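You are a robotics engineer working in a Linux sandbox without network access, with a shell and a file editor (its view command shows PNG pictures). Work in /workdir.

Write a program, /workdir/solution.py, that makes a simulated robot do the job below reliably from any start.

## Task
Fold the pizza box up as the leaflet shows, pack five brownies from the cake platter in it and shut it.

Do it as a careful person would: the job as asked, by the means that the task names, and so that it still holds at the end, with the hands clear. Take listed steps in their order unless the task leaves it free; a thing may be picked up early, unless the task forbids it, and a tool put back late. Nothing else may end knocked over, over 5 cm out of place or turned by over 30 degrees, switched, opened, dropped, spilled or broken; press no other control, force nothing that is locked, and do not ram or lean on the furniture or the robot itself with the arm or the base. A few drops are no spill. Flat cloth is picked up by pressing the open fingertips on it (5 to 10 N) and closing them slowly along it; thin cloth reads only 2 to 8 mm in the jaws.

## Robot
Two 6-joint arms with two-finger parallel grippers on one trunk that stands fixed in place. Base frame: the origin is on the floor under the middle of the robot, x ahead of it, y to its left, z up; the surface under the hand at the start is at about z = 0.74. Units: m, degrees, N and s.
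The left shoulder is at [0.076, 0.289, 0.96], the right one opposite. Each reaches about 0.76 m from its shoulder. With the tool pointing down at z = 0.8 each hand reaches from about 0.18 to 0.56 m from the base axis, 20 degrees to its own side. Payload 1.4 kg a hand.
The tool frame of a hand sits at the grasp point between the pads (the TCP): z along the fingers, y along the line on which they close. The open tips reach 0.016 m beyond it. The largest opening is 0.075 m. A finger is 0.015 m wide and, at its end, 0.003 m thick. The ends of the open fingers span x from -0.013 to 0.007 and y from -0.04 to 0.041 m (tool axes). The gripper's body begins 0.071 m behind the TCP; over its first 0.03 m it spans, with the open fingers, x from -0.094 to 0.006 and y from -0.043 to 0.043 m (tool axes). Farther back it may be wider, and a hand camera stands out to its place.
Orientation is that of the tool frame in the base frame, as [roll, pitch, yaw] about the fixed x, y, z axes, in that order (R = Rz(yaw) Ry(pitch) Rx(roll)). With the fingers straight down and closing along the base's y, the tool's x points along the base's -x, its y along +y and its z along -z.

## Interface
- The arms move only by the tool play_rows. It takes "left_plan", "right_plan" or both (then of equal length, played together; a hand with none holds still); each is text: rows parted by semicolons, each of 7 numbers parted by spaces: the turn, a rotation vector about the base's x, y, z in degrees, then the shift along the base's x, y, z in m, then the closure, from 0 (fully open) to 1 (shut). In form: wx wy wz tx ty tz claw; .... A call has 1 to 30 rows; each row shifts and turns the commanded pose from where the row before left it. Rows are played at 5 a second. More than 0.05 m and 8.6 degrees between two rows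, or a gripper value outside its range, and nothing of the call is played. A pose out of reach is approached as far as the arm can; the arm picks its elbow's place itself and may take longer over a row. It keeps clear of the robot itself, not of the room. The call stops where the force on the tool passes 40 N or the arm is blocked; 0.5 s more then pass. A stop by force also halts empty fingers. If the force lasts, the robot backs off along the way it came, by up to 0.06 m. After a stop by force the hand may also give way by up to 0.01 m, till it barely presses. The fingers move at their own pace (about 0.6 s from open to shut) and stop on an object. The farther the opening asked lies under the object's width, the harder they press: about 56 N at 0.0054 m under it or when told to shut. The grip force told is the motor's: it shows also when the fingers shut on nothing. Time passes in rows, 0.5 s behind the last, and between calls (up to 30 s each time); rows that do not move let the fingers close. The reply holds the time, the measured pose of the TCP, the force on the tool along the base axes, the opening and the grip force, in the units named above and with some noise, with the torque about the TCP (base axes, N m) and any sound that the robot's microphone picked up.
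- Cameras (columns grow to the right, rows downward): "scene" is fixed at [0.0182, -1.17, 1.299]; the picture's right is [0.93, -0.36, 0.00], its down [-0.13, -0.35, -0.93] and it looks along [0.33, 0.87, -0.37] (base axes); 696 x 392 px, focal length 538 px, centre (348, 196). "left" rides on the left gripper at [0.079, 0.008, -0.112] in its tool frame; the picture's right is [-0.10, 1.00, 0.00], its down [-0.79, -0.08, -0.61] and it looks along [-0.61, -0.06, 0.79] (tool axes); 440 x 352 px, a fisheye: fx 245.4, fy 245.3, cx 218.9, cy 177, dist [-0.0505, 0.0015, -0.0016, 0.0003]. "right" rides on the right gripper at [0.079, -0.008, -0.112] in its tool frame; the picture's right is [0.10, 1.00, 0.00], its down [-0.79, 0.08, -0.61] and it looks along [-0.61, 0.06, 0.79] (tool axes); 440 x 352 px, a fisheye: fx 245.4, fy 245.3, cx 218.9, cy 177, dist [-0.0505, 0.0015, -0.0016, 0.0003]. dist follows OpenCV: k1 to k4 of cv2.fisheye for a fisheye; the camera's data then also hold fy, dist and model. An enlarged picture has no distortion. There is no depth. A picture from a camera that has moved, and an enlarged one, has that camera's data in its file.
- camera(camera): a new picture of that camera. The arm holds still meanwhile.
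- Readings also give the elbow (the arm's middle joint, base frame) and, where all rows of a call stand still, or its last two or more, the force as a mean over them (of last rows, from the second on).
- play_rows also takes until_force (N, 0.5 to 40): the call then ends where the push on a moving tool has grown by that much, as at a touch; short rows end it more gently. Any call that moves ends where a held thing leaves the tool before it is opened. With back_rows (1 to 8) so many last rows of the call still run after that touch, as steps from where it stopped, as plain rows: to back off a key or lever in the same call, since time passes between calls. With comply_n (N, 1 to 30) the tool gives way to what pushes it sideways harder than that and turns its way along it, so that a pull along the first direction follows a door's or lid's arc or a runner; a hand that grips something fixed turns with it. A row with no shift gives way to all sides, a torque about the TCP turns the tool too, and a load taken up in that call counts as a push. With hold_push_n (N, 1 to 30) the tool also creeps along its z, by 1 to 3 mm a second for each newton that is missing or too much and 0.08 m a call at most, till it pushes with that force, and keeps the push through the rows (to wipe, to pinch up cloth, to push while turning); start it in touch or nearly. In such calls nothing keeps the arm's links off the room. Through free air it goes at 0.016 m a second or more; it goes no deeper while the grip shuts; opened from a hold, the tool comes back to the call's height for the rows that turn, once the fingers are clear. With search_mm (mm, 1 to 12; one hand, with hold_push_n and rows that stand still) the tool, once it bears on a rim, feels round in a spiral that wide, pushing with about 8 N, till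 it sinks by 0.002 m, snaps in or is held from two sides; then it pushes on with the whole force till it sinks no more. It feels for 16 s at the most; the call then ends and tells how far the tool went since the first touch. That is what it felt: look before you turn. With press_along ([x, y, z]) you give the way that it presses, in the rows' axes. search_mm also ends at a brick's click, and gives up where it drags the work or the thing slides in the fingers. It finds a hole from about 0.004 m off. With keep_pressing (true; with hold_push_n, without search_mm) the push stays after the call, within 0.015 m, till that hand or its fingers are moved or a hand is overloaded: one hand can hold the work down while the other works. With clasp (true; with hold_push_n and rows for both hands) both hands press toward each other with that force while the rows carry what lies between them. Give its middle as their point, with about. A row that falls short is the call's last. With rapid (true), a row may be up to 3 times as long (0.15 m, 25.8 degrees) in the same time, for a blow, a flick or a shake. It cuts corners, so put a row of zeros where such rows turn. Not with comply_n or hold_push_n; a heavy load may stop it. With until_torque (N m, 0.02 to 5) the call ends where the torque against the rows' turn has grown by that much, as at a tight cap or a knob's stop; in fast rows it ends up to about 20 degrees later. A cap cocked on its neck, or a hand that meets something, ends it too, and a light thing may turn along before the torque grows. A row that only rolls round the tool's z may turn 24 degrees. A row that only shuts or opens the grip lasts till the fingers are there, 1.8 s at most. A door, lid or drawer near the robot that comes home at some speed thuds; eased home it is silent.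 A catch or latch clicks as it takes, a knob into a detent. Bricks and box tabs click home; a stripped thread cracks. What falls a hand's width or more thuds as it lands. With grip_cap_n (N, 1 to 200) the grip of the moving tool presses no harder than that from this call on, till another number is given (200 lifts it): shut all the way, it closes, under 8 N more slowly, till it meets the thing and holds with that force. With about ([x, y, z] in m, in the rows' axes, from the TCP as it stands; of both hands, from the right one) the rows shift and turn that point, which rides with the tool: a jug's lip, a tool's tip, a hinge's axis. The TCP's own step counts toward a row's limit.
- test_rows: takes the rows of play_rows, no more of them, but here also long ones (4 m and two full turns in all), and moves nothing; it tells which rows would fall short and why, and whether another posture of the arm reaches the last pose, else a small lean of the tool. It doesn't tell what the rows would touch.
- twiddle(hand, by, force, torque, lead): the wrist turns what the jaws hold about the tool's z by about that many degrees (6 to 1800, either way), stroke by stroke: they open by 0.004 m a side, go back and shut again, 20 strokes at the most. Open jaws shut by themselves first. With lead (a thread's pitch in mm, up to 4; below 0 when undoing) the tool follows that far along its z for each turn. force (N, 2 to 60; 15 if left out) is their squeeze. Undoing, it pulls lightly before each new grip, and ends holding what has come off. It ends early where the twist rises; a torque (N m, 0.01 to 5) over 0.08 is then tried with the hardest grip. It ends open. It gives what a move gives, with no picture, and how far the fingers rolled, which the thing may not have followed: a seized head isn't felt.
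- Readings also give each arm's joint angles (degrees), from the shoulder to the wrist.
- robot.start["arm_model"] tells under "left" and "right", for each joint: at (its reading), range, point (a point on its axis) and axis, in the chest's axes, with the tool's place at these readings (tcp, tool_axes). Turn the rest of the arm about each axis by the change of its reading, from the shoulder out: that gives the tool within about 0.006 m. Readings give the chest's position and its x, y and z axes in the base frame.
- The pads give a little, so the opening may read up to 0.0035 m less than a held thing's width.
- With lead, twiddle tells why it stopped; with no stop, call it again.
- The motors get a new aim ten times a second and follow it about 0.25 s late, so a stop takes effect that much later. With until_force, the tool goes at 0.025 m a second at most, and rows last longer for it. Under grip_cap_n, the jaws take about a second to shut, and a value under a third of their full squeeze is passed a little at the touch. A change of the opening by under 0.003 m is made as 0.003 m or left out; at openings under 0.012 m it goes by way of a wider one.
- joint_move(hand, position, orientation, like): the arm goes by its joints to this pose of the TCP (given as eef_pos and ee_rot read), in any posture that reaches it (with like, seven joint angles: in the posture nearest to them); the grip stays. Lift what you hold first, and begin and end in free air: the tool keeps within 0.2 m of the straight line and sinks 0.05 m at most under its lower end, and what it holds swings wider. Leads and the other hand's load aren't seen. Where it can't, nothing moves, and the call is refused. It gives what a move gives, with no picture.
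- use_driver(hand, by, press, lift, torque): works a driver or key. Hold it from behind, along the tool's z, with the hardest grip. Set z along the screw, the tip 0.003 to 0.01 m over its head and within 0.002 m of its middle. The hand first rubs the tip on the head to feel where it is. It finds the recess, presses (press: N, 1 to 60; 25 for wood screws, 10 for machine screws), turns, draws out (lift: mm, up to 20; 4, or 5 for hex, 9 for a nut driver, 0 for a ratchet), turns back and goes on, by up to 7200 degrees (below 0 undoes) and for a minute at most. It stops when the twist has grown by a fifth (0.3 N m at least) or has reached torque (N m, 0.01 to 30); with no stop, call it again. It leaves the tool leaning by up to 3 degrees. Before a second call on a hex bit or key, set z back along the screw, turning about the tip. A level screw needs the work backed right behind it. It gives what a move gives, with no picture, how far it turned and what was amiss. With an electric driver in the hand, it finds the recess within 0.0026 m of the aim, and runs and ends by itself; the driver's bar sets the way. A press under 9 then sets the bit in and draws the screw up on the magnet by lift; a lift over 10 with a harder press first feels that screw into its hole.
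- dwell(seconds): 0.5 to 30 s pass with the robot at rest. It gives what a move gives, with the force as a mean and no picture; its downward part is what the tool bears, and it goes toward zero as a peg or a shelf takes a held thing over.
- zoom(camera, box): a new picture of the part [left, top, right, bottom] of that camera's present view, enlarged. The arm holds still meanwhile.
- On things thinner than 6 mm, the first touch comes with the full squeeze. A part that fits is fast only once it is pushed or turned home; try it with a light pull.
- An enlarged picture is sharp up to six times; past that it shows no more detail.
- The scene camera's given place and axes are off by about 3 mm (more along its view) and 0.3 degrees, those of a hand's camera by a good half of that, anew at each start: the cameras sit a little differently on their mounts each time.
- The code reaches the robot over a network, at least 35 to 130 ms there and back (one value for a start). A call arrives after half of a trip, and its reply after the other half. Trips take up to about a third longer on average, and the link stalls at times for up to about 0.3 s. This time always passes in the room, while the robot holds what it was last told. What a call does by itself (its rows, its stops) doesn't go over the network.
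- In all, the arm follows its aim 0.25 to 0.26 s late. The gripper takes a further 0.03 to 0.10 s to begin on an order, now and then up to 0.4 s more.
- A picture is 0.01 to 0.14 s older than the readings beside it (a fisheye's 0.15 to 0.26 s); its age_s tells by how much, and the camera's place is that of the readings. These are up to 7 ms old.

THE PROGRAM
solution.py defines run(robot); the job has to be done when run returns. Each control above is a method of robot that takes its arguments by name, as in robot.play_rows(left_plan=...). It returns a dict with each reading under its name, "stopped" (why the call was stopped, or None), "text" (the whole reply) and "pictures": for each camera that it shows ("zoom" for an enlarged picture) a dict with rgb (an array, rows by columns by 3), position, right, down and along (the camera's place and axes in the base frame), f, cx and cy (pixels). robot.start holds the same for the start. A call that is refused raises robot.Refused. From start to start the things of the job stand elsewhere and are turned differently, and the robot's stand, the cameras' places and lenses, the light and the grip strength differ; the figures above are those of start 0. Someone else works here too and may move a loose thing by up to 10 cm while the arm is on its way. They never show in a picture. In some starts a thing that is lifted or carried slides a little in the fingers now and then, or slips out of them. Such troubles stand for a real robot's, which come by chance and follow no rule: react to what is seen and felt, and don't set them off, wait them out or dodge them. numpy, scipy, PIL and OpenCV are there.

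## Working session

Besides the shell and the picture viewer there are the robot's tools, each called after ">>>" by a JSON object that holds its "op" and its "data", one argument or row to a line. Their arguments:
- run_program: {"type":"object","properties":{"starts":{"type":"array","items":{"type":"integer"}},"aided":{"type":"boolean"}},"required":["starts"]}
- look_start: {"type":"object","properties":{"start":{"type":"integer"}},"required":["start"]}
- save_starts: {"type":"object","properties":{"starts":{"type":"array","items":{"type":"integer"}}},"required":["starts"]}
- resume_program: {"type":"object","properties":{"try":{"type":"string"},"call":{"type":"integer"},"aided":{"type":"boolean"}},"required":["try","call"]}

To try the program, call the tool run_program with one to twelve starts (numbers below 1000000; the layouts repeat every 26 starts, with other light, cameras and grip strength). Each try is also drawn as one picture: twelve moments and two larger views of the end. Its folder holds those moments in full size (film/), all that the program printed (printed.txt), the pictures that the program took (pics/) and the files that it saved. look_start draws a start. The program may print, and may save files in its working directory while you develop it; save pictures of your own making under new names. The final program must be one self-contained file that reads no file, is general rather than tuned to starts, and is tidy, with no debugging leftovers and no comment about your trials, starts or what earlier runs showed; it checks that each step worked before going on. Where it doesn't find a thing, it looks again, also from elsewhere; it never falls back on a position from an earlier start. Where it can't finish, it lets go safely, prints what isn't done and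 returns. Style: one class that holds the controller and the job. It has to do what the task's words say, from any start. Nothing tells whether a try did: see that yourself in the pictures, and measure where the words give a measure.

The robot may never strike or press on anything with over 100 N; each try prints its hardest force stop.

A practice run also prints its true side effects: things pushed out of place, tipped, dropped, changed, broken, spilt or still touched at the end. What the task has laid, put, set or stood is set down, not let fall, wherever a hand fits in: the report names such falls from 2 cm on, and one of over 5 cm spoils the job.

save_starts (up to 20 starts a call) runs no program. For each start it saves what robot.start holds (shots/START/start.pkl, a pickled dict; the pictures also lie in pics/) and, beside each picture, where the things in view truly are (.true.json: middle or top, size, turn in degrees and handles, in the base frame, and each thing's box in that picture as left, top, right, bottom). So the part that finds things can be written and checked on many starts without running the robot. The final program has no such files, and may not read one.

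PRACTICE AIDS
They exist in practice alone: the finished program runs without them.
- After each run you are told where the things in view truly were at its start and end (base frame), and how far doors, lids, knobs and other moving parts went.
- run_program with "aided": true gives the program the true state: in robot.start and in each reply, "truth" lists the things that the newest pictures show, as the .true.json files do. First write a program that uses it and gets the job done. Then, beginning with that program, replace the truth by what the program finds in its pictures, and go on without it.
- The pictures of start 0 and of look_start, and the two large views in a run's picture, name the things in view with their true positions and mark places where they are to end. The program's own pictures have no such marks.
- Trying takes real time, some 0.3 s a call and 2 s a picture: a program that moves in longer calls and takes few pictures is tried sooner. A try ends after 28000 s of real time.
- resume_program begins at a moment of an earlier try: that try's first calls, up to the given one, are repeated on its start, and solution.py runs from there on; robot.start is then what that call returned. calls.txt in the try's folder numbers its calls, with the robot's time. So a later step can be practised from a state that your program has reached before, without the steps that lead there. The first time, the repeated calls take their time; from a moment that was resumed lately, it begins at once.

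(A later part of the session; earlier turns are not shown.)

```bash
cd /workdir; cat src/e_two.py
```

```text
    # ------------------------------------------------------------ lifting a panel off the table

    def pinch_way(self, hinge, along, tool, lean=0.0, width=OPEN, press=0, up=0.0, squeeze=0.0):
        """The jaws are astride of a panel that lies nearly flat, with the inner fingertip on the panel's parent."""
        panel = PANELS[hinge]
        inset = OPEN - 0.0045 - BREADTH[hinge] * cos(self.angle(hinge))
        spot = panel.hinge + along * np.abs(cross(panel.outward, Z)) - inset * panel.outward + (CARD + up) * Z
        return self.way(spot, turn(cross(panel.outward, Z), lean) @ tool, width - squeeze,
                        TIP - np.sign(tool[:, 1] @ panel.outward) * (width / 2 + 0.001) * Y,
                        -press * (Z + 0.1 * (lean > 3) * panel.outward))

    def pinch_phases(self, hinge, along, tool):
        """Waypoints to come over a flat panel, to press beside its crease, and to come away after leaning over."""
        at = partial(self.pinch_way, hinge, along, tool)
        return [[at(up=0.085), at(up=0.012)], [at(up=up) for up in (0.008, 0.004, 0)] + [at(press=press) for press in (5, 11, 17, 24)],
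                [at(35, 0.07, 7)], [at(35, press=3), at(35, up=0.006), at(17, up=0.03), at(up=0.085)]]

    def pinch(self, choice):
        """Lift a panel's edge: catch it with the outer fingertip, and lean the hand over on the inner one."""
        hand, (above, down, ease, away), (hinge, _, tool) = choice.hand, choice.phases(), choice.phases.args
        at, rest, breadth = partial(self.pinch_way, *choice.phases.args), self.angle(hinge), BREADTH[hinge]
        self.settle({hand: above[1:]}, 0.0025)
        self.move({hand: down}, still=1)
        tilt = 0
        if rest < 7:
            tilt = -2.2 - np.degrees(self.in_box(hand, TIP)[1][2, 1]) * np.sign(tool[:, 1] @ PANELS[hinge].outward)
            self.move({hand: [at(tilt, press=24)]}, still=1)
        self.move({hand: [at(tilt, 0.071, 24, squeeze=0.013)]}, still=2, grip_cap_n=7)
        inset, share = self.width(hand) - breadth * cos(rest), np.arange(1, 9) / 8
        height = np.minimum(breadth * sin(rest) + inset * sin(35 * share), 0.8 * breadth)
        widths = inset * cos(35 * share) + np.sqrt(breadth ** 2 - height ** 2)
        asked = np.maximum(0.058 - 0.014 * share, 0.051) if rest < 7 else widths - 0.004 * (1 + share)
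        self.move({hand: [at(lean, width, 24, squeeze=width - goal) for lean, width, goal in zip(35 * share, widths, asked)]},
                  step=0.05, grip_cap_n=4.5 if rest < 7 else 3)
        self.settle({hand: ease + away}, 0.03, grip_cap_n=200)
        self.disturb(0.004, 1.5)
        self.expect(hinge, max(rest, 0) + 12, 12)
        self.look(hand)

    # ------------------------------------------------------------ the sides

    @staticmethod
    def side_choices(phases, side, pitches=(0, 12, 25)):
        """Ways to work on a side: with either hand, somewhere along it, the tool leaning toward the hand's own side."""
        return [Choice(15 * abs(along) + 0.08 * pitch + (yaw == 90 * SIDE[hand]), hand,
                       partial(phases, side, along, turn(X, -SIDE[hand] * pitch) @ attitude(yaw)))
                for hand, along, yaw, pitch in product(HANDS, (0, 0.035, -0.035, 0.07, -0.07), (90, -90), pitches)]

    def side_way(self, side, along, tool, angle, depth, moment=0, press=2):
        """The shut jaws hold a side at an angle, their tips so far from its crease."""
        panel = PANELS[side]
        swing = turn(cross(panel.outward, Z), angle - 90)
        way = self.way(panel.hinge + along * Y + CARD / 2 * Z + depth * swing[:, 2], swing @ tool, 0, force=-press * Z)
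        return way._replace(wrench=way.wrench + np.r_[NONE, moment * self.box_frame()[1] @ cross(panel.outward, Z)])

    def grip_phases(self, side, along, tool):
        """Waypoints to come astride of a side whose edge is off the table, and to shut the jaws, which stands it up."""
        panel, rest = PANELS[side], self.angle(side)
        edge, height = BREADTH[side] * cos(rest) + 0.01, np.clip(BREADTH[side] * sin(rest) - 0.019, 0.004, 0.02)

        bear = np.interp(rest, (30, 60), (6, 0))

        def at(share, up=0.0, press=0):
            width = share * min(edge + 0.02, OPEN)
            return self.way(panel.hinge + along * Y + (0.003 + share * (edge - 0.003)) * panel.outward + (height + up) * Z,
                            turn(cross(Z, panel.outward), 4 * share) @ tool, width,
                            TIP + np.sign(tool[:, 1] @ panel.outward) * width / 2 * Y, -press * Z)

        return [[at(1, 0.09), at(1, 0.04), at(1)], [at(share, press=bear) for share in np.linspace(7 / 8, 0, 8)]
                + [self.side_way(side, along, tool, 90, height + 0.004, press=bear)]]

    def twist_side_phases(self, side, along, tool, depth=0.02):
        """Waypoints to turn a gripped side over till its ears meet the floor, and to stand it up again."""
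        at = partial(self.side_way, side, along, tool, depth=depth)
        return [[at(angle, moment=np.interp(angle, (90, 125, 150), (0.1, 0.25, 0.5))) for angle in np.linspace(90, 150, 7)],
                [at(angle) for angle in (130, 110, 90)]]

    def grip_side(self, choice):
        """Take hold of a side and tell whether that worked."""
        hand, (above, shut) = choice.hand, choice.phases()
        self.settle({hand: above[1:2]}, 0.003)
        self.move({hand: above[2:]}, step=0.02, still=1)
        self.move({hand: shut[:-1]}, grip_cap_n=30)
        self.move({hand: shut[-1:]}, still=2, grip_cap_n=200)
        self.disturb(0.006, 2)
        if self.layers(hand) == 1:
            self.aim[hand] = self.side_way(*choice.phases.args, 90, self.depth(hand))._replace(wrench=shut[-1].wrench)
            self.move({hand: [self.side_way(*choice.phases.args, 90, self.depth(hand))]})
            return True
        self.release(hand)
        self.expect(choice.phases.args[0], self.angle(choice.phases.args[0]) + 10, 12)
        return False

    def depth(self, hand):
        """How far the fingertips are over the crease of the upright side that they grip."""
        return self.in_box(hand, TIP)[0][2] - CARD / 2

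    def layers(self, hand):
        """How many layers of card a hand's shut jaws hold."""
        return np.searchsorted([0.001, 0.0036, 0.009], self.width(hand))

    def twist_side(self, side, then):
        """Grip a side, turn it over so far that it springs back upright, and leave the box ready for what comes then."""
        places, effort = self.places()
        grips = [grip for grip in self.side_choices(self.grip_phases, side) if self.plan([grip])[0] > -8] or self.side_choices(self.grip_phases, side)
        twists = [grip._replace(phases=partial(self.twist_side_phases, *grip.phases.args)) for grip in grips]
        twist = self.plan(twists, places, effort)[1]
        grip = self.arrange([grips[twists.index(twist)]._replace(cost=-8)])
        if self.grip_side(grip):
            depth = self.depth(grip.hand)
            self.take_along(grip.hand, [twist])
            over, back = twist.phases(depth=depth)
            self.move({grip.hand: over}, still=3)
            self.move({grip.hand: back}, still=1)
            self.expect(side, 80, 4)
            if self.layers(grip.hand) == 1:
                self.take_along(grip.hand, then)
            else:
                self.expect(side, 65, 18)
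            self.release(grip.hand)
            for ear in EARS:
                if PANELS[ear].parent == side:
                    self.expect(ear, -15, 12)
        self.look(grip.hand)

    def fold_sides(self):
        """The side comes first whose edge is best within reach, and that lets the other one be brought there."""
        sides = SIDES[::1 if self.table_edge < 0.205 else -1]
        pinches = [self.side_choices(self.pinch_phases, side, (0,)) for side in sides]
        for side, choices, then in zip(sides, pinches, (pinches[1], self.wall_choices())):
            for _ in range(9):
                if self.angle(side) < 27:
                    self.pinch(self.arrange(choices))
                elif self.angle(side) < 71:
                    self.twist_side(side, then)
            if self.angle(side) < 66:
                raise GiveUp('the %s does not stay up' % side)

    # ------------------------------------------------------------ the ears

    def posed(self, name, angles):
        """Rotation and shift that take a panel from the flat blank into the box frame, with some hinges at these angles."""
        folds = self.state[FOLDS].copy()
        folds[[HINGES.index(hinge) for hinge in angles]] = np.radians(list(angles.values()))
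        return (part[NAMES.index(name)] for part in fold_blank(folds))

    def behind(self, ear, angle, tool, lever, off, push):
        """The waypoint at which the shut fingers touch the back of an ear, so far from its crease."""
        panel, (rotation, shift) = PANELS[ear], self.posed(ear, {ear: angle})
        tip, back = rotation @ (panel.hinge + lever * panel.outward) + shift, -rotation[:, 2]
        tip[2] = max(tip[2] + np.interp(angle, (-10, 30), (0.008, 0)), 0.02)
        normals, distances = finger_faces(0)
        edge = (RIM_POINT[RIM_PANEL == NAMES.index(ear)] @ rotation.T + shift - tip) @ tool + TIP
        rates = normals @ (back @ tool)
        crossings = (edge @ normals.T - distances) / np.where(np.abs(rates) < 1e-6, 1e-6, rates)
        enter, leave = np.where(rates > -1e-6, crossings, -1).max(1), np.where(rates > -1e-6, 1, crossings).min(1)
        clear = max([np.abs(back @ tool) @ vec(0.008, 0.003, 0), *leave[leave > enter]])
        return self.way(tip + (clear + CARD / 2 + off) * back, tool, 0, force=-push * back)

    def ear_phases(self, ear, pitch):
        """Waypoints to come down behind an ear, to push it right over, and to let it spring back."""
        start, sense = self.angle(ear), np.sign(PANELS[ear].hinge[:2]).prod()

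        def at(angle, off=0.0, push=0.0):
            yaw = np.interp(angle, (-25, 5, 30, 150), (0, -25, -25, 5) if 'near' in ear else (0, 0, 0, 25))
            lever = min(np.interp(angle, (70, 130), (0.054, 0.049)), np.interp(angle - start, (-4, 0, 25), (0.026, 0.042, 0.054)))
            return self.behind(ear, angle, turn(Y, -pitch) @ attitude(sense * yaw), lever, off, push)

        down = at(start - np.clip(2 * self.doubt(ear), 4, 20), 0.009)
        return [[lifted(down, 0.08), lifted(down, 0.04), down],
                [at(angle, push=np.interp(angle - start, (0, 30, 190), (0.3, 0.9, 1.9))) for angle in np.linspace(start, 164, 13)],
                [at(140, 0.003), at(115, 0.006), at(95, 0.009), lifted(at(95, 0.009), 0.08)]]

    def fold_ear(self, ear):
        """Push an ear in with one hand, while the other holds the box down."""
        hand = 'left' if 'front' in ear else 'right'
        if hand in self.bracing:
            self.let_go()
        choices = [Choice(0.15 * pitch, hand, partial(self.ear_phases, ear, pitch)) for pitch in (0, 12, 24)]
        above, over, back = self.arrange(choices, braced=True).phases()
        self.settle({hand: above[1:2]}, 0.004)
        self.move({hand: above[2:] + over}, step=0.025, still=2)
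        self.settle({hand: back}, 0.03)
        self.disturb(0.003, 1)
        self.expect(ear, 80, 20)
        self.look(hand)

    def fold_ears(self):
        for ear in EARS * 3:
            if self.angle(ear) < 65:
                self.fold_ear(ear)
        if min(map(self.angle, EARS)) < 55:
            raise GiveUp('an ear does not stay folded in')

    def inspect(self, guesses):
        """Look at the whole box from above, and measure the hinges that have a guess (angle, spread) anew."""
        self.let_go()
        self.glide('left', self.way(vec(0, 0.13, 0.15), attitude(-80), OPEN))
        for hinge, guess in guesses.items():
            self.expect(hinge, *guess)
        self.look('left')
        for hinge in guesses:
            if self.doubt(hinge) > 5:
                self.expect(hinge, self.angle(hinge), 4.5)
```

```bash
cd /workdir; cat src/a_head.py
```

```text
"""Fold a pizza box from its flat blank, pack five brownies in it and shut it.

Frames: "base" is the robot's frame. The "box" frame sits on the table under the middle of the box's floor,
with X across the box (away from the robot), Y toward its front wall and Z up. Lengths are in m, forces in N,
angles in degrees except in the arm's joints and in the estimator's state, which are in radians.
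"""
import re
from collections import namedtuple
from functools import partial
from itertools import product

import cv2
import numpy as np
from scipy.ndimage import center_of_mass, map_coordinates
from scipy.spatial.transform import Rotation

HANDS = ('left', 'right')
OTHER = {'left': 'right', 'right': 'left'}
SIDE = {'left': 1, 'right': -1}
EYE = X, Y, Z = np.eye(3)
SKEW = np.cross(EYE, EYE[:, None]).reshape(3, 9)
TABLE = 0.74
CARD = 0.003
OPEN = 0.075
TIP = np.array([-0.001, 0, 0.016])      # between the fingers' ends, in the tool frame
NONE = np.zeros(3)


# ---------------------------------------------------------------- rotations

def vec(*values):
    return np.array(values, float)


def spin(rotvec):
    """Rotation matrix of a rotation vector in radians. Like the functions of the arms, it also takes stacks."""
    angle = np.sqrt(np.square(rotvec).sum(-1))[..., None, None] + 1e-12
    skew = (rotvec @ SKEW).reshape(*angle.shape[:-2], 3, 3) / angle
    return EYE + np.sin(angle) * skew + (1 - np.cos(angle)) * (skew @ skew)


def turn(axis, degrees):
    return spin(np.radians(degrees)[..., None] * axis)


def apply(matrix, vector):
    return (matrix @ vector[..., None])[..., 0]


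def undo(matrix):
    return np.swapaxes(matrix, -1, -2)


def cross(a, b):
    a, b = np.asarray(a), np.asarray(b)
    return a[..., [1, 2, 0]] * b[..., [2, 0, 1]] - a[..., [2, 0, 1]] * b[..., [1, 2, 0]]


def rotvec_of(matrix):
    return Rotation.from_matrix(matrix).as_rotvec()


def cos(degrees):
    return np.cos(np.radians(degrees))


def sin(degrees):
    return np.sin(np.radians(degrees))


def attitude(yaw=0, pitch=0, roll=0):
    """Tool pointing down. At yaw 0 it closes along Y, with its camera toward -X; pitch swings the tips to +X."""
    return turn(Z, yaw) @ turn(Y, -pitch) @ turn(X, roll) @ np.diag([-1.0, 1.0, -1.0])


# ---------------------------------------------------------------- the arms

UPPER_ARM, FOREARM, WRIST, ELBOW_BEND = 0.264, 0.25224, 0.074, np.radians(13.76)
WRIST_TO_TCP = vec(0.044, 0, 0.1663)
JOINT_RANGE = np.radians([[-148, 148], [-88, 118], [2, 175], [-88, 88], [-88, 88], [-118, 118]])
STIFFNESS = vec(80, 80, 80, 10, 10, 10)                    # of the motors, N m / rad
BORNE = np.triu(np.ones((6, 6))) * vec(0, 1.5, 1.0, 0.45, 0.4, 0.8)      # the links' masses that each joint bears
FLEX = 0.07                                                # of the links, as a share of the motors' give
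MOST_STRAIN = 0.084                                        # a command farther from the tool counts as a blocked arm
FRICTION_LAG = np.radians([0.23, 0.6, 0.36, 0.28, 0.35, 0.28])
# The robot keeps the commanded hand (these points of it, in the tool frame) away from a ledge of its trunk.
HULL = np.array([[x, side * y, z] for side in (-1, 1) for x, y, z in (
    (0.004, 0.04, 0.012), (0.004, 0.05, -0.03), (-0.035, 0.054, -0.029), (-0.093, 0.06, -0.063), (0.004, 0.061, -0.058),
    (-0.092, 0.023, -0.095), (0.004, 0.035, -0.104), (0.042, 0.003, -0.135), (0.097, 0.002, -0.124), (-0.052, 0.036, -0.203))])
LEDGE = vec(0, 0, 0.8295), vec(0.144, 1, 0.0255)           # its middle and half size
COLUMN = vec(0, 0, -0.03), vec(0.05, 0.06, 0.09)           # the same for the foot of each arm, from its root
POLE = vec(-0.055, 0)                                      # an upright between the arms
LEDGE_GAP = 0.024
CORNERS = np.array([corner for corner in product((-1, 0, 1), repeat=3) if corner.count(0) < 2])
# Each arm is kept out of boxes round the other hand (middles and half sizes in its tool frame), and out of balls
# along the other arm (mixtures of its elbow, its two wrist joints and the end of the wrist's motor).
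BULK = (np.array([[-0.035, 0, -0.03], [-0.048, 0, -0.092], [0.067, 0, -0.13]]),
        np.array([[0.042, 0.012, 0.045], [0.058, 0.07, 0.012], [0.034, 0.005, 0.023]]))
BALLS = np.array([[0.67, 0.33, 0, 0], [0.44, 0.56, 0, 0], [0.2, 0.8, 0, 0], [0, 1, 0, 0], [0, 0.1, 0.9, 0], [0, 0.1, -0.1, 1]])
BALL = 0.036


def outside(points, middle, half):
    """How far points are from a box."""
    x, y, z = (np.abs(points[..., k] - middle[..., k]) - half[..., k] for k in range(3))
    return np.sqrt(sum(np.maximum(part, 0) ** 2 for part in (x, y, z))) + np.minimum(np.maximum(np.maximum(x, y), z), 0)


def finger_faces(width):
    """The wedge that holds both fingers, in the tool frame: outward normals and their distances."""
    normals = np.array([[0, 0, 1], [1, 0, 0], [-1, 0, 0.6], [0, 1, 0.2], [0, -1, 0.2], [0, 0, -1]])
    lengths = np.linalg.norm(normals, axis=1)
    return normals / lengths[:, None], vec(0.016, 0.007, 0.0196, width / 2 + 0.0062, width / 2 + 0.0062, 0.071) / lengths


def forward(root, q):
    """TCP position and orientation, Jacobian, the joints' torque from the arm's weight, and the arm's balls."""
    q = np.moveaxis(q, -1, 0)[..., None]
    swing = spin(q[0] * Z)
    outward, across, up = swing[..., 0], swing[..., 1], swing[..., 2]
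    shoulder = root + 0.02 * outward
    elbow = shoulder + UPPER_ARM * (np.sin(q[1]) * outward + np.cos(q[1]) * Z)
    slope = q[1] + q[2] - ELBOW_BEND
    wrist = elbow + FOREARM * (np.sin(slope) * outward + np.cos(slope) * Z)
    link = swing @ spin((q[1] + q[2] + q[3]) * Y)
    centre = wrist + WRIST * link[..., 2]
    tool = link @ spin(q[4] * X) @ spin(q[5] * Z)
    tcp = centre + tool @ WRIST_TO_TCP
    points = np.stack([shoulder - 0.02 * outward, shoulder, elbow, wrist, centre, centre], -2)
    axes = np.stack([up, across, across, across, link[..., 0], tool[..., 2]], -2)
    jacobian = undo(np.concatenate([cross(axes, tcp[..., None, :] - points), axes], -1))
    middles = np.stack([shoulder, (shoulder + elbow) / 2, (elbow + wrist) / 2, centre, centre, (centre + tcp) / 2], -2)
    moments = BORNE @ middles - BORNE.sum(1)[:, None] * points
    balls = BALLS @ np.stack([elbow, wrist, centre, centre - 0.068 * link[..., 0]], -2)
    return tcp, tool, jacobian, (cross(moments, -9.8 * Z) * axes).sum(-1), balls


def inverse(root, tcp, tool):
    """Joint angles for a TCP pose, and how many m of reach are to spare."""
    x, y, z = np.moveaxis(tcp - tool @ WRIST_TO_TCP - root, -1, 0)
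    swing = np.arctan2(y, x)
    local = spin(-swing[..., None] * Z) @ tool
    pitch = np.arctan2(local[..., 0, 2], local[..., 2, 2]) % (2 * np.pi)
    out, up = np.hypot(x, y) - 0.02 - WRIST * np.sin(pitch), z - WRIST * np.cos(pitch)
    bend = np.arccos(np.clip((out ** 2 + up ** 2 - UPPER_ARM ** 2 - FOREARM ** 2) / (2 * UPPER_ARM * FOREARM), -1, 1))
    shoulder = np.arctan2(out, up) - np.arctan2(FOREARM * np.sin(bend), UPPER_ARM + FOREARM * np.cos(bend))
    elbow = bend + ELBOW_BEND
    q = np.stack([swing, shoulder, elbow, pitch - shoulder - elbow, -np.arcsin(np.clip(local[..., 1, 2], -1, 1)),
                  np.arctan2(local[..., 1, 0], local[..., 1, 1])], -1)
    return q, UPPER_ARM + FOREARM - np.hypot(out, up)


# ---------------------------------------------------------------- the blank

Panel = namedtuple('Panel', 'parent hinge outward outline')


def make_panels():
    """The blank's panels as it lies flat, parents before their children."""
    def both(*half):
        return list(half) + [(-x, y) for x, y in half[::-1]]

    panels = {
        'floor': (None, (0, 0), (0, 1), both((0.0964, 0.1015), (0.0964, -0.1015))),
        'front wall': ('floor', (0, 0.1015), (0, 1), both((0.098, 0.1525), (0.098, 0.1015))),
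        'wall top': ('front wall', (0, 0.1525), (0, 1), both((0.094, 0.1593), (0.094, 0.1525))),
        'inner wall': ('wall top', (0, 0.1593), (0, 1), both(
            (0.035, 0.2075), (0.037, 0.2105), (0.07, 0.2105), (0.072, 0.2075), (0.094, 0.2075), (0.094, 0.1593))),
        'back wall': ('floor', (0, -0.1015), (0, -1), both((0.097, -0.1015), (0.097, -0.1525))),
        'lid': ('back wall', (0, -0.1525), (0, -1), both((0.0935, -0.1525), (0.0935, -0.3457))),
        'flap': ('lid', (0, -0.3457), (0, -1), both((0.088, -0.3457), (0.076, -0.3887))),
    }
    for side, k in (('far', 1), ('near', -1)):
        for name, parent, hinge, outward, outline in (
                ('side', 'floor', (0.0964, 0), (1, 0),
                 [(0.0964, 0.099), (0.148, 0.099), (0.148, -0.099), (0.0964, -0.099)]),
                ('front ear', side + ' side', (0.123, 0.098), (0, 1),
                 [(0.0995, 0.098), (0.0995, 0.1597), (0.136, 0.1597), (0.146, 0.14), (0.146, 0.098)]),
                ('back ear', side + ' side', (0.123, -0.098), (0, -1),
                 [(0.0995, -0.098), (0.0995, -0.157), (0.136, -0.157), (0.146, -0.137), (0.146, -0.098)]),
                ('wing', 'lid', (0.092, -0.265), (1, 0),
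                 [(0.092, -0.159), (0.101, -0.1605), (0.109, -0.1655), (0.118, -0.1745), (0.1275, -0.1885),
                  (0.1355, -0.205), (0.1355, -0.322), (0.092, -0.34)])):
            panels[side + ' ' + name] = (parent, (k * hinge[0], hinge[1]), (k * outward[0], outward[1]),
                                         [(k * x, y) for x, y in outline])
    return {name: Panel(parent, vec(*hinge, 0), vec(*outward, 0), np.c_[outline, np.zeros(len(outline))])
            for name, (parent, hinge, outward, outline) in panels.items()}


def make_rim(spacing=0.005):
    """Points along all the panels' edges: panel number, place, direction along and out of the edge."""
    rim = []
    for number, panel in enumerate(PANELS.values()):
        corners = panel.outline
        sense = np.sign(cross(corners, np.roll(corners, -1, 0)).sum())
        for a, b in zip(corners, np.roll(corners, -1, 0)):
            length = np.linalg.norm(b - a)
            count, along = int(length / spacing), (b - a) / length
            rim += [(number, a + (b - a) * (i + 0.5) / count, along, sense * cross(along, Z)) for i in range(count)]
    return [np.array(column) for column in zip(*rim)]


def make_stencils():
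    """Each panel's shape on a grid of 1 mm, with the flat blank's origin at (400, 400)."""
    stencils = np.zeros((len(PANELS), 800, 800), np.uint8)
    for stencil, panel in zip(stencils, PANELS.values()):
        cv2.fillPoly(stencil, [np.round(panel.outline[:, :2] * 1000 + 400).astype(np.int32)], 1)
    return stencils.astype(bool)


def hangs_on(name, hinge):
    return name is not None and (name == hinge or hangs_on(PANELS[name].parent, hinge))


PANELS = make_panels()
NAMES = list(PANELS)
HINGES = NAMES[1:]
SIDES = ('far side', 'near side')
EARS = ('far back ear', 'near back ear', 'far front ear', 'near front ear')
BREADTH = {'far side': 0.0516, 'near side': 0.0516, 'inner wall': 0.0482}      # from a crease to the blank's edge
MOVED_BY = np.array([[hangs_on(name, hinge) for hinge in HINGES] for name in NAMES])
RIM_PANEL, RIM_POINT, RIM_ALONG, RIM_OUT = make_rim()
STENCILS = make_stencils()


def fold_blank(angles):
    """Rotation and shift that take each panel from the flat blank into the box frame, for hinge angles in rad."""
    turns, shifts = [np.eye(3)], [CARD / 2 * Z]
    for name, angle in zip(HINGES, angles):
        panel = PANELS[name]
        parent = NAMES.index(panel.parent)
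        local = spin(angle * cross(panel.outward, Z))
        turns.append(turns[parent] @ local)
        shifts.append(shifts[parent] + turns[parent] @ (panel.hinge - local @ panel.hinge))
    return np.array(turns), np.array(shifts)


def cast(shape, origin, rays):
    """How far along each ray the first panel is met, in units of the ray's length; inf where there is none."""
    nearest = np.full(len(rays), np.inf)
    for stencil, rotation, shift in zip(STENCILS, *shape):
        start, way = (origin - shift) @ rotation, rays @ rotation
        reach = -start[2] / np.where(np.abs(way[:, 2]) < 1e-9, 1e-9, way[:, 2])
        cell = np.clip((start[:2] + reach[:, None] * way[:, :2]) * 1000 + 400.5, 0, 799).astype(int)
        nearest = np.where(stencil[cell[:, 1], cell[:, 0]] & (reach > 0), np.minimum(nearest, reach), nearest)
    return nearest


def outline_from(shape, eye):
    """The edge points that are seen from eye: panel number, place, direction along the edge, and whether the
    surroundings rather than more card lie behind them."""
    turns, shifts = shape[0][RIM_PANEL], shape[1][RIM_PANEL]
    point, along, out = (np.einsum('nij,nj->ni', turns, v) for v in (RIM_POINT, RIM_ALONG, RIM_OUT))
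    point, normal = point + shifts, turns[:, :, 2]
    aside = cross(along, point - eye)
    aside *= (np.where((aside * out).sum(1) < 0, -1, 1) / np.linalg.norm(aside, axis=1))[:, None]
    distance = np.linalg.norm(point - eye, axis=1)
    margin = (0.001 + distance * 0.012)[:, None] * aside
    outside, inside = (cast(shape, eye, point + k * margin - eye) for k in (1, -1))
    gap = 0.012 / distance
    seen = (outside > 1 + gap) & (inside > 1 - gap) & np.isfinite(inside)
    point = point + CARD / 2 * np.sign((aside * normal).sum(1))[:, None] * normal
    return RIM_PANEL[seen], point[seen], aside[seen], along[seen], np.isinf(outside[seen])


# ---------------------------------------------------------------- pictures

def project(picture, points):
    """Pixels of points that are given in the axes of a fisheye camera."""
    radius = np.hypot(points[..., 0], points[..., 1]) + 1e-12
    angle = np.arctan2(radius, points[..., 2])
    scale = angle * np.polyval([*picture['dist'][::-1], 1], angle ** 2) / radius
    return np.stack([picture['f'] * points[..., 0] * scale + picture['cx'],
                     picture['fy'] * points[..., 1] * scale + picture['cy']], -1)


def sample(image, pixels):
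    return map_coordinates(image, [pixels[..., 1], pixels[..., 0]], order=1, cval=0)


def colour_planes(rgb):
    """Red minus blue, the same as a share of both, and brightness."""
    smooth = cv2.GaussianBlur(rgb.astype(np.float32), (0, 0), 0.7)
    red, blue = smooth[..., 0], smooth[..., 2]
    return red - blue, (red - blue) / (red + blue + 8), smooth.max(2)


def find_edges(planes, pixels, normals, reach):
    """Look along each normal for the step from card to its surroundings: offset, found, and open to view."""
    steps = np.arange(-reach - 3, reach + 3.01, 0.5)
    lines = pixels[:, None] + steps[:, None] * normals[:, None]
    tint, warmth, light = (sample(plane, lines) for plane in planes)
    drop = tint[:, 4:-8] - tint[:, 8:-4]
    valid = (warmth[:, :-12] > 0.14) & (warmth[:, 12:] < 0.12) & (light[:, 12:] > DARK)
    best = (drop * valid * (1 - 0.3 * np.abs(steps[6:-6]) / reach)).argmax(1)
    rows, inner = np.arange(len(best)), np.clip(best, 1, drop.shape[1] - 2)
    before, peak, after = (drop[rows, inner + k] for k in (-1, 0, 1))
    offset = steps[inner + 6] + 0.5 * np.clip(0.5 * (before - after) / np.minimum(before - 2 * peak + after, -1e-3), -1, 1)
    middle = len(steps) // 2
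    clear = (light[:, middle + 6] > DARK) & ((light[:, middle - 6] > DARK) | (warmth[:, middle - 6] > 0.14))
    return offset, valid[rows, inner] & (peak > 10) & (best == inner), clear


def find_fingertip(planes, pixel):
    """Apex of the dark finger that ends near pixel, or None unless it stands out against card all round."""
    left, top = np.round(pixel).astype(int) - 14
    _, warmth, light = (cv2.resize(plane[top:top + 28, left:left + 28], None, fx=4, fy=4) for plane in planes)
    ground, finger = np.median(light[:16]), np.percentile(light[-16:], 10)
    dark = light < (ground + finger) / 2
    if ground < finger + 60 or dark[:16].any() or np.mean(warmth[~dark] > 0.14) < 0.93:
        return None
    labels = cv2.connectedComponents(dark.astype(np.uint8))[1]
    rows, columns = np.nonzero(labels == np.bincount(labels[dark]).argmax())
    return vec(left + (columns[rows < rows.min() + 4].mean() + 0.5) / 4 - 0.5, top + rows.min() / 4 - 0.5)


def find_cake(rgb):
    """Where a picture shows a brownie's top, which is redder than card."""
    red, green, blue = np.moveaxis(cv2.GaussianBlur(rgb.astype(np.float32), (0, 0), 1), -1, 0)
    return ((red - blue > 0.14 * (red + blue)) & (green - blue < 0.44 * (red - blue)) & (red > 70)).astype(np.float32)


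def find_squares(mask, side):
    """Squares of this side in a mask: row, column, turn in degrees, and how well each stands out (1 at the best)."""
    half = side
    inside = np.abs(np.indices((2 * half + 1,) * 2) - half).max(0) / (side / 2)
    template = (np.clip((1 - inside) * side / 2 + 0.5, 0, 1) * 2 - (inside < 1.3)).astype(np.float32) / side ** 2
    yaws = np.arange(-42, 46, 3)
    scores = np.array([cv2.filter2D(mask, -1, cv2.warpAffine(template, cv2.getRotationMatrix2D((half, half), float(yaw), 1),
                                                             template.shape)) for yaw in yaws])
    best, found = scores.max(0), []
    while best.max() > 0.45:
        row, column = np.unravel_index(best.argmax(), best.shape)
        peak = np.maximum(best - best.max() + 0.04, 0) * (np.abs(np.indices(best.shape).T - (row, column)).max(-1).T < side / 3)
        found.append((*center_of_mass(peak), yaws[scores[:, row, column].argmax()], best.max()))
        cv2.circle(best, (int(column), int(row)), int(0.85 * side), 0, -1)
    return np.reshape(found, (-1, 4))


DARK = 75
BROWNIE = vec(0.048, 0.048, 0.02)
PLATTER = 0.007                     # how high the brownies lie on it

# The estimator's state. Per arm: joint offsets, sag per N m, shift of its root, shift and turn of its camera.
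ARM = {'left': slice(0, 21), 'right': slice(21, 42)}
ARM_SPREAD = np.r_[np.radians([2, 2, 2, 4, 3, 3]), 0, 0.002, 0.002, 0.008, 0.008, 0.004, [0.006] * 3, [0.002] * 3, [0.004] * 3]
BOX = slice(42, 45)                 # x, y and yaw of the box frame
FOLDS = slice(45, 59)               # the hinges' angles
WOBBLE = slice(59, 65)              # what the arm's model misses in a single picture
TILT = 65                           # how far the box is tipped on its front edge
WOBBLE_SPREAD = np.r_[[0.001] * 3, [0.004] * 3]
```

```bash
cd /workdir; cat src/c_move.py src/d_job.py
```

```text
    def snap(self, hand):
        return self.robot.camera(camera=hand)['pictures'][hand]

    def overhead(self, hand, x, y, height, yaw, pitch):
        """Take a hand to a view of the table; y and yaw are given as for the left hand."""
        self.glide(hand, Way(vec(x, y * SIDE[hand], TABLE + height), attitude(yaw * SIDE[hand], pitch), OPEN, np.zeros(6)))

    def look(self, hand):
        """Find the box from where the hand is, or else from farther off."""
        for view in (None, (0.28, 0.1, 0.22, 0, -6), (0.3, 0.25, 0.23, -40, -3), (0.3, 0, 0.2, -20, 0), (0.4, 0.2, 0.2, -70, 0)):
            if view:
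                self.let_go()
                self.overhead(hand, *view)
            picture = self.snap(hand)
            if self.observe(hand, picture):
                return picture
        raise GiveUp('the box is not to be seen')

    # ------------------------------------------------------------ what the arms can reach

    def way(self, point, tool, width, tip=TIP, force=NONE, at=None):
        """A waypoint, given in the box frame: the tool's point tip is there, and pushes with force (or at does)."""
        origin, axes = self.box_frame()
        tool = axes @ tool
        arm, force = np.broadcast_arrays(tool @ (tip if at is None else at), force @ axes.T)
        return Way(origin + point @ axes.T - tool @ tip, tool, width, np.concatenate([force, cross(arm, force)], -1))

    def carried(self, way, place):
        """The waypoint as it would be if the box stood at this place (x, y, yaw)."""
        swing = spin((place[..., 2:] - self.state[BOX][2]) * Z)
        return Way(place * [1, 1, 0] + TABLE * Z + apply(swing, way.tcp - self.box_frame()[0]), swing @ way.tool, way.width,
                   np.concatenate([apply(swing, way.wrench[..., :3]), apply(swing, way.wrench[..., 3:])], -1))

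    def motor_angles(self, hand, way):
        """The joints' readings at a waypoint, how far the command must lie beyond them, and the reach to spare."""
        errors = self.state[ARM[hand]]
        q, spare = inverse(self.root[hand] + errors[12:15], way.tcp, way.tool)
        jacobian, weight = forward(self.root[hand], q)[2:4]
        give = apply(undo(jacobian), way.wrench) / STIFFNESS
        strain = np.linalg.norm(apply(jacobian[..., :3, :], give), axis=-1)
        give = give * (MOST_STRAIN / np.maximum(strain, MOST_STRAIN))[..., None]
        return q - errors[:6] - errors[6:12] * weight + FLEX * give, give, np.minimum(spare - 0.004, 0.4 * (0.125 - strain))

    def margin(self, hand, way):
        """How far a waypoint is within the arm's limits, in degrees of its joints or in mm."""
        q, give, spare = self.motor_angles(hand, way)
        tcp, tool, *_, balls = forward(self.root[hand], q + give)
        hull = tcp[..., None, :] + HULL @ undo(tool)
        ledge = (outside(hull, *LEDGE) - LEDGE_GAP - 0.012 * (np.abs(hull[..., 1]) > 0.22)).min(-1)
        ledge = np.minimum(ledge, outside(hull - self.root[hand], *COLUMN).min(-1) - LEDGE_GAP)
        for points, gap in ((hull, 0.046), (balls[..., 1:4, :], 0.09)):
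            ledge = np.minimum(ledge, np.linalg.norm(points[..., :2] - POLE, axis=-1).min(-1) - gap)
        joints = [np.minimum(a - JOINT_RANGE[:, 0], JOINT_RANGE[:, 1] - a).min(-1) for a in (q, q + give)]
        elbow = np.minimum(q, q + give)[..., 2] - ELBOW_BEND - np.radians(8)
        return np.minimum(1000 * np.minimum(spare, ledge - self.shy[hand]), np.degrees(np.min([elbow, *joints], 0)))

    def occupied(self, hand, way, commanded=False):
        """The room that an arm takes up at a waypoint, as the robot reckons it."""
        q, give, _ = self.motor_angles(hand, way)
        tcp, tool, *_, balls = forward(self.root[hand], q + give * commanded)
        halves = BULK[1] + np.asarray(way.width)[..., None, None] * np.outer(X, Y / 2)
        corners = (BULK[0][:, None] + halves[..., None, :] * CORNERS).reshape(*halves.shape[:-2], -1, 3)
        return tcp, tool, halves, tcp[..., None, :] + corners @ undo(tool), balls

    @staticmethod
    def between(one, other):
        """The gap in mm between two arms, each as occupied gives it."""
        gaps = [np.linalg.norm(one[4][..., None, :] - other[4][..., None, :, :], axis=-1).min((-1, -2)) - 2 * BALL]
        for (tcp, tool, halves, _, _), (*_, corners, balls) in ((one, other), (other, one)):
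            for points, radius in ((corners, 0), (balls, BALL)):
                local = (points - tcp[..., None, :]) @ tool
                gaps += [outside(local, middle, halves[..., k, None, :]).min(-1) - radius for k, middle in enumerate(BULK[0])]
        return 1000 * np.min(gaps, 0)

    def leeway(self, way, points):
        """The gap in mm between a hand at a waypoint and points that are given in the box frame."""
        origin, axes = self.box_frame()
        local = (origin + np.r_[points, [-Z]] @ axes.T - way.tcp[..., None, :]) @ way.tool
        body = np.minimum(outside(local, vec(-0.044, 0, -0.13), vec(0.05, 0.06, 0.07)),
                          outside(local, vec(0.05, 0, -0.125), vec(0.05, 0.02, 0.025)))
        local[..., 1] = np.abs(np.abs(local[..., 1]) - np.asarray(way.width)[..., None] / 2)
        normals, distances = finger_faces(0)
        return 1000 * np.minimum((local @ normals.T - distances).max(-1), body).min(-1)

    # ------------------------------------------------------------ moving the arms

    def rebase(self, hand, width, stopped=False):
        """Take the arm's present pose as the start of its next move. After a stop the robot does so, too."""
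        q = inverse(self.root[hand], *self.read_pose(hand))[0]
        lag = 0 * q if stopped else inverse(self.root[hand], *self.command[hand])[0] - q
        self.lag[hand] = np.clip(lag, -2.5 * FRICTION_LAG, 2.5 * FRICTION_LAG)
        self.joints[hand], self.command[hand] = q, forward(self.root[hand], q + self.lag[hand])[:2]
        self.aim[hand] = Way(*self.true_pose(hand), width, np.zeros(6))

    def row_count(self, hand, way, step, by_joints):
        ends = sum(self.motor_angles(hand, stack([self.aim[hand], way]))[:2])
        tcp, tool = forward(self.root[hand], ends)[:2]
        swing = np.abs(ends[1] - ends[0]).max() / 0.23 if by_joints else np.linalg.norm(rotvec_of(tool[1] @ tool[0].T)) / 0.115
        return int(max(np.linalg.norm(tcp[1] - tcp[0]) / step, abs(way.width - self.aim[hand].width) / step, swing)) + 1

    def row(self, hand, way, share, by_joints):
        """The row that goes on to this share of the leg to a waypoint. It allows for the joints' give and friction."""
        start = self.aim[hand]
        tcp, width, wrench = (start[k] + share * (way[k] - start[k]) for k in (0, 2, 3))
        if by_joints:
            first, last = sum(self.motor_angles(hand, stack([start, way]))[:2])
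            q, give = first + (last - first) * (1 - np.cos(np.pi * share) + 2 * share) / 4, 0
        else:
            tool = spin(share * rotvec_of(way.tool @ start.tool.T)) @ start.tool
            q, give, _ = self.motor_angles(hand, Way(tcp, tool, width, wrench))
        lag, change = self.lag[hand], q - self.joints[hand]
        most = np.maximum(FRICTION_LAG, np.abs(lag) - 0.2 * np.abs(change))
        self.lag[hand] = np.clip(lag + 6 * change, -np.where(lag < 0, most, FRICTION_LAG), np.where(lag > 0, most, FRICTION_LAG))
        (from_tcp, from_tool), (tcp, tool) = self.command[hand], forward(self.root[hand], q + give + self.lag[hand])[:2]
        self.joints[hand], self.command[hand] = q, (tcp, tool)
        return np.r_[np.degrees(rotvec_of(tool @ from_tool.T)), tcp - from_tcp, np.clip(1 - width / OPEN, 0, 1)]

    def move(self, plans, step=0.035, still=0, by_joints=False, **options):
        """Play each hand's waypoints, in step with the other's. Tells whether they were played to their end."""
        rows, legs = [], []
        last = max(map(len, plans.values())) - 1
        for leg in range(last + 1):
            ends = {hand: ways[min(leg, len(ways) - 1)] for hand, ways in plans.items()}
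            count = max(self.row_count(hand, end, step, by_joints) for hand, end in ends.items())
            easing = [count - 0.25] * bool(still and leg == last)
            for share in np.r_[1:count, easing, count] / count:
                row = np.array([self.row(hand, end, share, by_joints) for hand, end in ends.items()])
                size = max(np.linalg.norm(row[:, :3], axis=1).max() / 8.5, np.linalg.norm(row[:, 3:6], axis=1).max() / 0.049)
                parts = int(size / (3 if by_joints else 1)) + 1
                rows += [row / ([parts] * 6 + [1])] * parts
                legs += [leg] * parts
            self.aim.update(ends)
        rows = np.array(rows + [rows[-1] * ([0] * 6 + [1])] * still)
        if still:                                          # the fingers answer sooner than the arm
            rows[1:, :, 6] = rows[:-1, :, 6].copy()
        for first in range(0, len(rows), 30):
            texts = {hand + '_plan': ';'.join(' '.join('%.5f' % value for value in row) for row in rows[first:first + 30, number])
                     for number, hand in enumerate(plans)}
            self.reading = self.robot.play_rows(**texts, **options, **({'rapid': True} if by_joints else {}))
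            self.clicks += str(self.reading.get('heard')).count('click')
            if self.reading['stopped'] or 'out of reach' in self.reading['text']:
                self.recover(plans)
                slipped = re.search(r'row (\d+).*held thing left', self.reading['stopped'] or '')
                leg = legs[min(first + int(slipped.group(1)), len(legs)) - 1] if slipped else None
                return bool(slipped) and self.move({hand: ways[min(leg, len(ways) - 1):] for hand, ways in plans.items()},
                                                   step, still, by_joints, **options)
        return True

    def recover(self, moved):
        """After a call that fell short, go on from where the arms are, and press on the box again."""
        told = self.reading
        for hand in HANDS:
            held = self.aim[hand]
            self.shy[hand] += 0.001 * bool(re.search(hand + ' hand out of reach.*meet the robot', told['text']))
            if hand in moved or told['stopped']:
                self.rebase(hand, held.width, stopped=True)
                if hand in self.bracing and hand not in moved:
                    self.move({hand: [held._replace(tcp=self.aim[hand].tcp)]})
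        self.reading = {**self.reading, 'stopped': told['stopped'], 'text': told['text']}

    def settle(self, plans, tolerance=0.002, **options):
        """Move through free air, and correct the last pose till it is met. Tells whether it nearly is."""
        self.move(plans, still=1, **options)
        for attempt in range(3):
            for hand, ways in plans.items():
                self.rebase(hand, ways[-1].width)
            miss = max(np.linalg.norm(self.aim[hand].tcp - ways[-1].tcp) for hand, ways in plans.items())
            if miss < tolerance or attempt == 2:
                return miss < max(tolerance, 0.005)
            if 'other arm' in self.reading['text']:
                self.give_way([hand for hand in HANDS if hand not in plans and hand not in self.bracing] or list(plans))
            self.move({hand: ways[-1:] for hand, ways in plans.items()}, still=1)

    def give_way(self, hands):
        """Move these hands a little up and out to their own sides."""
        self.move({hand: [self.aim[hand]._replace(tcp=self.aim[hand].tcp + vec(0, 0.05 * SIDE[hand], 0.02))] for hand in hands})

    def glide(self, hand, way, tolerance=0.02, **others):
        """Travel to a waypoint in free air, over the top of the box; the other hand travels along or makes room."""
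        other, start = OTHER[hand], self.aim[hand]
        if not others and other not in self.bracing:
            path = stack([end._replace(tcp=tcp) for end in (start, way) for tcp in np.linspace(start.tcp, way.tcp, 6)[2:]])
            if self.between(self.occupied(hand, path), self.occupied(other, self.aim[other])).min() < 15:
                self.park(other)
        return self.settle({name: self.over_the_box(name, end) for name, end in {hand: way, **others}.items()},
                           tolerance, step=0.06, by_joints=True)

    def over_the_box(self, hand, way):
        height = TABLE + max(0.045 + self.rim()[:, 2].max(), 0.075)
        return [lifted(end, max(height - end.tcp[2], 0)) for end in (self.aim[hand], way) if end.tcp[2] < height - 0.01] + [way]

    def park(self, hand):
        spot = Way(vec(0.3, 0.45 * SIDE[hand], TABLE + 0.24), attitude(), OPEN, np.zeros(6))
        if np.linalg.norm(self.aim[hand].tcp - spot.tcp) > 0.03:
            self.settle({hand: self.over_the_box(hand, spot)}, 0.03, step=0.06, by_joints=True)

    # ------------------------------------------------------------ laying the box ready for a step

    def survey(self):
        """Find the blank and the platter, and calibrate both arms on the blank from several sides."""
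        first = self.search('right', self.reading['pictures']['right'])
        self.reset(BOX, first, vec(0.03, 0.03, 0.1))
        for hand in HANDS:
            self.park(OTHER[hand])
            middle = SIDE[hand] * (self.state[BOX][1] - 0.09)
            for x, y, *pose in ((0.28, 0.05, 0.22, 0, -6), (0.33, 0.17, 0.16, -80, 0), (0.36, 0.05, 0.1, 35, 5)):
                self.overhead(hand, x, np.clip(middle + y, 0.03, 0.35), *pose)
                picture = self.look(hand)
                self.learn_fingertips(hand, picture)
                self.note_brownies(hand, picture)
        lain = self.state[BOX][0] if abs(self.state[BOX][0] - first[0]) < 0.04 else first[0]
        self.table_edge = lain - 0.146                     # the table is known to reach as far as the blank has lain
        self.platter_edge = lain + 0.2
        if len(self.loose) < 3:
            self.seek_brownies()
        if not self.loose:
            raise GiveUp('no brownies are to be seen')
        self.platter_edge = np.median([brownie[0] for brownie in self.loose]) - 0.036

    def rim(self):
        """Points on the edges of all panels, in the box frame."""
        turns, shifts = fold_blank(self.state[FOLDS])
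        return apply(turns[RIM_PANEL], RIM_POINT) + shifts[RIM_PANEL]

    def obstacles(self):
        return self.rim()[self.rim()[:, 2] > 0.008][::2]

    def room(self, places):
        """How many mm the box would have to spare at these places, toward the platter and the table's edge."""
        rim, (x, _, yaw) = self.rim()[::2], places.T
        far = (np.outer(np.cos(yaw), rim[:, 0]) - np.outer(np.sin(yaw), rim[:, 1]) - 0.008 * (rim[:, 2] > 0.012)).max(1)
        return 1000 * np.minimum(self.platter_edge - far - x + 0.004, x + np.minimum(0.1 * np.sin(yaw), 0) - self.table_edge - 0.035)

    def over_table(self, way):
        """How many mm the fingers keep off the platter and, where they are down on the table, off its edge."""
        x, _, z = np.moveaxis(way.tcp + TIP[2] * way.tool[..., 2] - TABLE * Z, -1, 0)
        half = (np.asarray(way.width) / 2 + 0.005) * np.abs(way.tool[..., 0, 1])
        return 1000 * np.minimum(self.platter_edge - x - half + 0.5 * np.maximum(z - 0.03, 0), x - half - self.table_edge + (z > 0.008))

    def reach(self, hand, ways, places):
        """The least margin of a hand's waypoints, were the box at each of the places."""
        there = self.carried(stack(ways), places[:, None])
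        return np.minimum(self.margin(hand, there), self.over_table(there)).min(1)

    def bench(self):
        """The place of the box (x, y, yaw) where both arms reach all of it."""
        return vec(min(0.376, self.platter_edge - 0.134), 0, 0)

    def places(self, turning=True):
        """Where the box is and where else it might stand, with the effort of getting it there."""
        here = self.state[BOX]
        places = np.array([here, *product(self.bench()[0] + np.arange(-0.096, 0.15, 0.012), np.arange(-0.1, 0.21, 0.05),
                                          np.radians(range(-21, 22, 7)) if turning else here[2:])])
        places = places[(self.room(places) > 0) | np.all(places == here, 1)]
        effort = np.abs(places - here) @ [15, 10, 2] + np.any(places != here, 1) + 0.2 * np.maximum(12 - self.room(places), 0)
        return places, effort + np.abs(places - self.bench()) @ [70, 45, 25]

    def plan(self, choices, places=None, effort=0):
        """The best of the choices, where the box is or else at one of the places: its score, itself and the place."""
        places, best = self.state[None, BOX].copy() if places is None else places, (-np.inf,)
        for choice in sorted(choices, key=lambda choice: choice.cost):
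            if 12 - choice.cost - np.min(effort) > best[0]:
                phases = choice.phases()
                margin = self.reach(choice.hand, phases[0][:1] + [way for phase in phases for way in phase[::-5]], places)
                scores = np.minimum(np.minimum(margin, 12), 3 * margin) - choice.cost - effort
                best = max(best, (scores.max(), choice, places[scores.argmax()]), key=lambda entry: entry[0])
        return best

    def arrange(self, choices, braced=False):
        """Pick one of the choices, move the box to where that is in reach, and bring the hands to their posts."""
        for attempt in range(5):
            score, choice, place = self.plan(choices)
            if score < -4 - 3 * attempt:
                self.let_go()
                self.make_way(choices)
                continue
            self.glide(choice.hand, choice.phases()[0][0])
            self.look(choice.hand)
            if np.linalg.norm((self.state[BOX] - place) * [1, 1, 0.2]) > 0.025:
                self.let_go()
            elif not braced or self.bracing or self.brace(OTHER[choice.hand]):
                return choice
        raise GiveUp('the box cannot be brought to where it can be worked on')

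    def make_way(self, choices):
        """Move the box to where one of the choices is in reach: by a side that is up, or else with a finger on it."""
        handles = [side for side in SIDES if self.angle(side) > 40]
        target = self.plan(choices, *self.places(bool(handles)))[2]
        movers = ([choice for side in handles for choice in self.side_choices(self.grip_phases, side)] if handles else
                  [Choice(0.1 * pitch + 20 * np.hypot(*spot), hand, partial(self.drag_phases, vec(*spot, CARD), turn(X, -SIDE[hand] * pitch) @ attitude(pitch=pitch)))
                   for hand, spot, pitch in product(HANDS, product((0, -0.05, 0.05), (0, -0.06, 0.06)), (0, 12, 24))])
        mover = self.plan([choice._replace(cost=choice.cost + self.strain(choice.hand, choice.phases()[1][-1], target[None])[0])
                           for choice in movers])[1]
        self.glide(mover.hand, mover.phases()[0][0])
        self.look(mover.hand)
        if not handles:
            self.drag(mover, target)
        elif self.grip_side(mover):
            self.take_along(mover.hand, choices)
            self.release(mover.hand)
        self.look(mover.hand)

    def strain(self, hand, way, places):
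        """A cost for the places that a hand can barely follow the box to."""
        return 2 * np.maximum(6 - self.reach(hand, [way], places), 0)

    def take_along(self, hand, choices):
        """Slide the box that a hand grips to the best place for one of the choices, and tell which that is."""
        places, effort = self.places()
        _, choice, place = self.plan(choices, places, effort + self.strain(hand, self.aim[hand], places))
        if np.any(place != self.state[BOX]):
            path = np.linspace(self.state[BOX], place, 4)[1:]
            self.move({hand: [self.carried(self.aim[hand], stop) for stop in path]}, step=0.02, still=1)
            self.state[BOX] = place
            self.disturb(0.004, 2)
        return choice

    def release(self, hand):
        """Open the jaws a little and lift them off the standing panel that they grip."""
        way = self.aim[hand]._replace(width=0.03, wrench=np.zeros(6))
        self.settle({hand: [way, way._replace(tcp=way.tcp - 0.04 * way.tool[:, 2]), lifted(way, 0.085)]}, 0.03)
        self.disturb(0.002, 1)

    def drag_phases(self, spot, tool):
        """Waypoints to come over a spot of the box's floor, and to press on it with the shut fingers."""
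        at = partial(self.way, tool=tool, width=0)
        return [[at(spot + up * Z) for up in (0.1, 0.02)],
                [at(spot + up * Z) for up in (0.012, 0.006, 0)] + [at(spot, force=-press * Z) for press in (3, 6, 10)]]

    def drag(self, choice, place):
        """Slide the flat blank to a place with a finger on it."""
        hand, (above, down) = choice.hand, choice.phases()
        self.settle({hand: above}, 0.01)
        self.move({hand: down})
        start, shift = self.true_pose(hand, loaded=True)[0], np.r_[(place - self.state[BOX])[:2], 0]
        pull = 5.5 * shift / (np.linalg.norm(shift) + 0.002) - 10 * Z
        pulling = down[-1]._replace(wrench=np.r_[pull, cross(down[-1].tool @ TIP, pull)])
        self.move({hand: [pulling, pulling._replace(tcp=pulling.tcp + 1.08 * shift)]}, step=0.014, still=2)
        end = pulling._replace(tcp=self.true_pose(hand, loaded=True)[0], wrench=0.5 * down[-1].wrench)
        self.settle({hand: [end, lifted(end, 0.006), lifted(end, 0.11)._replace(width=OPEN)]}, 0.03)
        self.state[BOX][:2] += (end.tcp - start)[:2]
        self.disturb(0.008, 4)

    def brace_way(self, hand):
        return self.way(vec(-0.015, 0.078 * SIDE[hand], CARD), attitude(roll=-18 * SIDE[hand]), 0, force=-20 * Z)

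    def brace(self, hand):
        """Hold the box's floor down with a hand's shut fingers. Tells whether they got there."""
        way = self.brace_way(hand)
        if self.settle({hand: self.over_the_box(hand, lifted(way, 0.02))}, 0.008, step=0.06, by_joints=True):
            self.move({hand: [lifted(way, height) for height in (0.012, 0.006, 0)]
                       + [way._replace(wrench=share * way.wrench) for share in (0.15, 0.35, 0.65, 1)]})
            self.bracing.add(hand)
            self.disturb(0.002, 0.5)
            self.observe(OTHER[hand], self.snap(OTHER[hand]))
        return hand in self.bracing

    def let_go(self):
        """Lift the hand that holds the box down, if one does."""
        for hand in self.bracing:
            way = self.aim[hand]._replace(tcp=self.true_pose(hand, loaded=True)[0])
            self.settle({hand: [self.aim[hand]._replace(wrench=0.4 * way.wrench), lifted(way, 0.006), lifted(way, 0.1)]}, 0.03)
            self.disturb(0.002, 0.5)
        self.bracing.clear()
```

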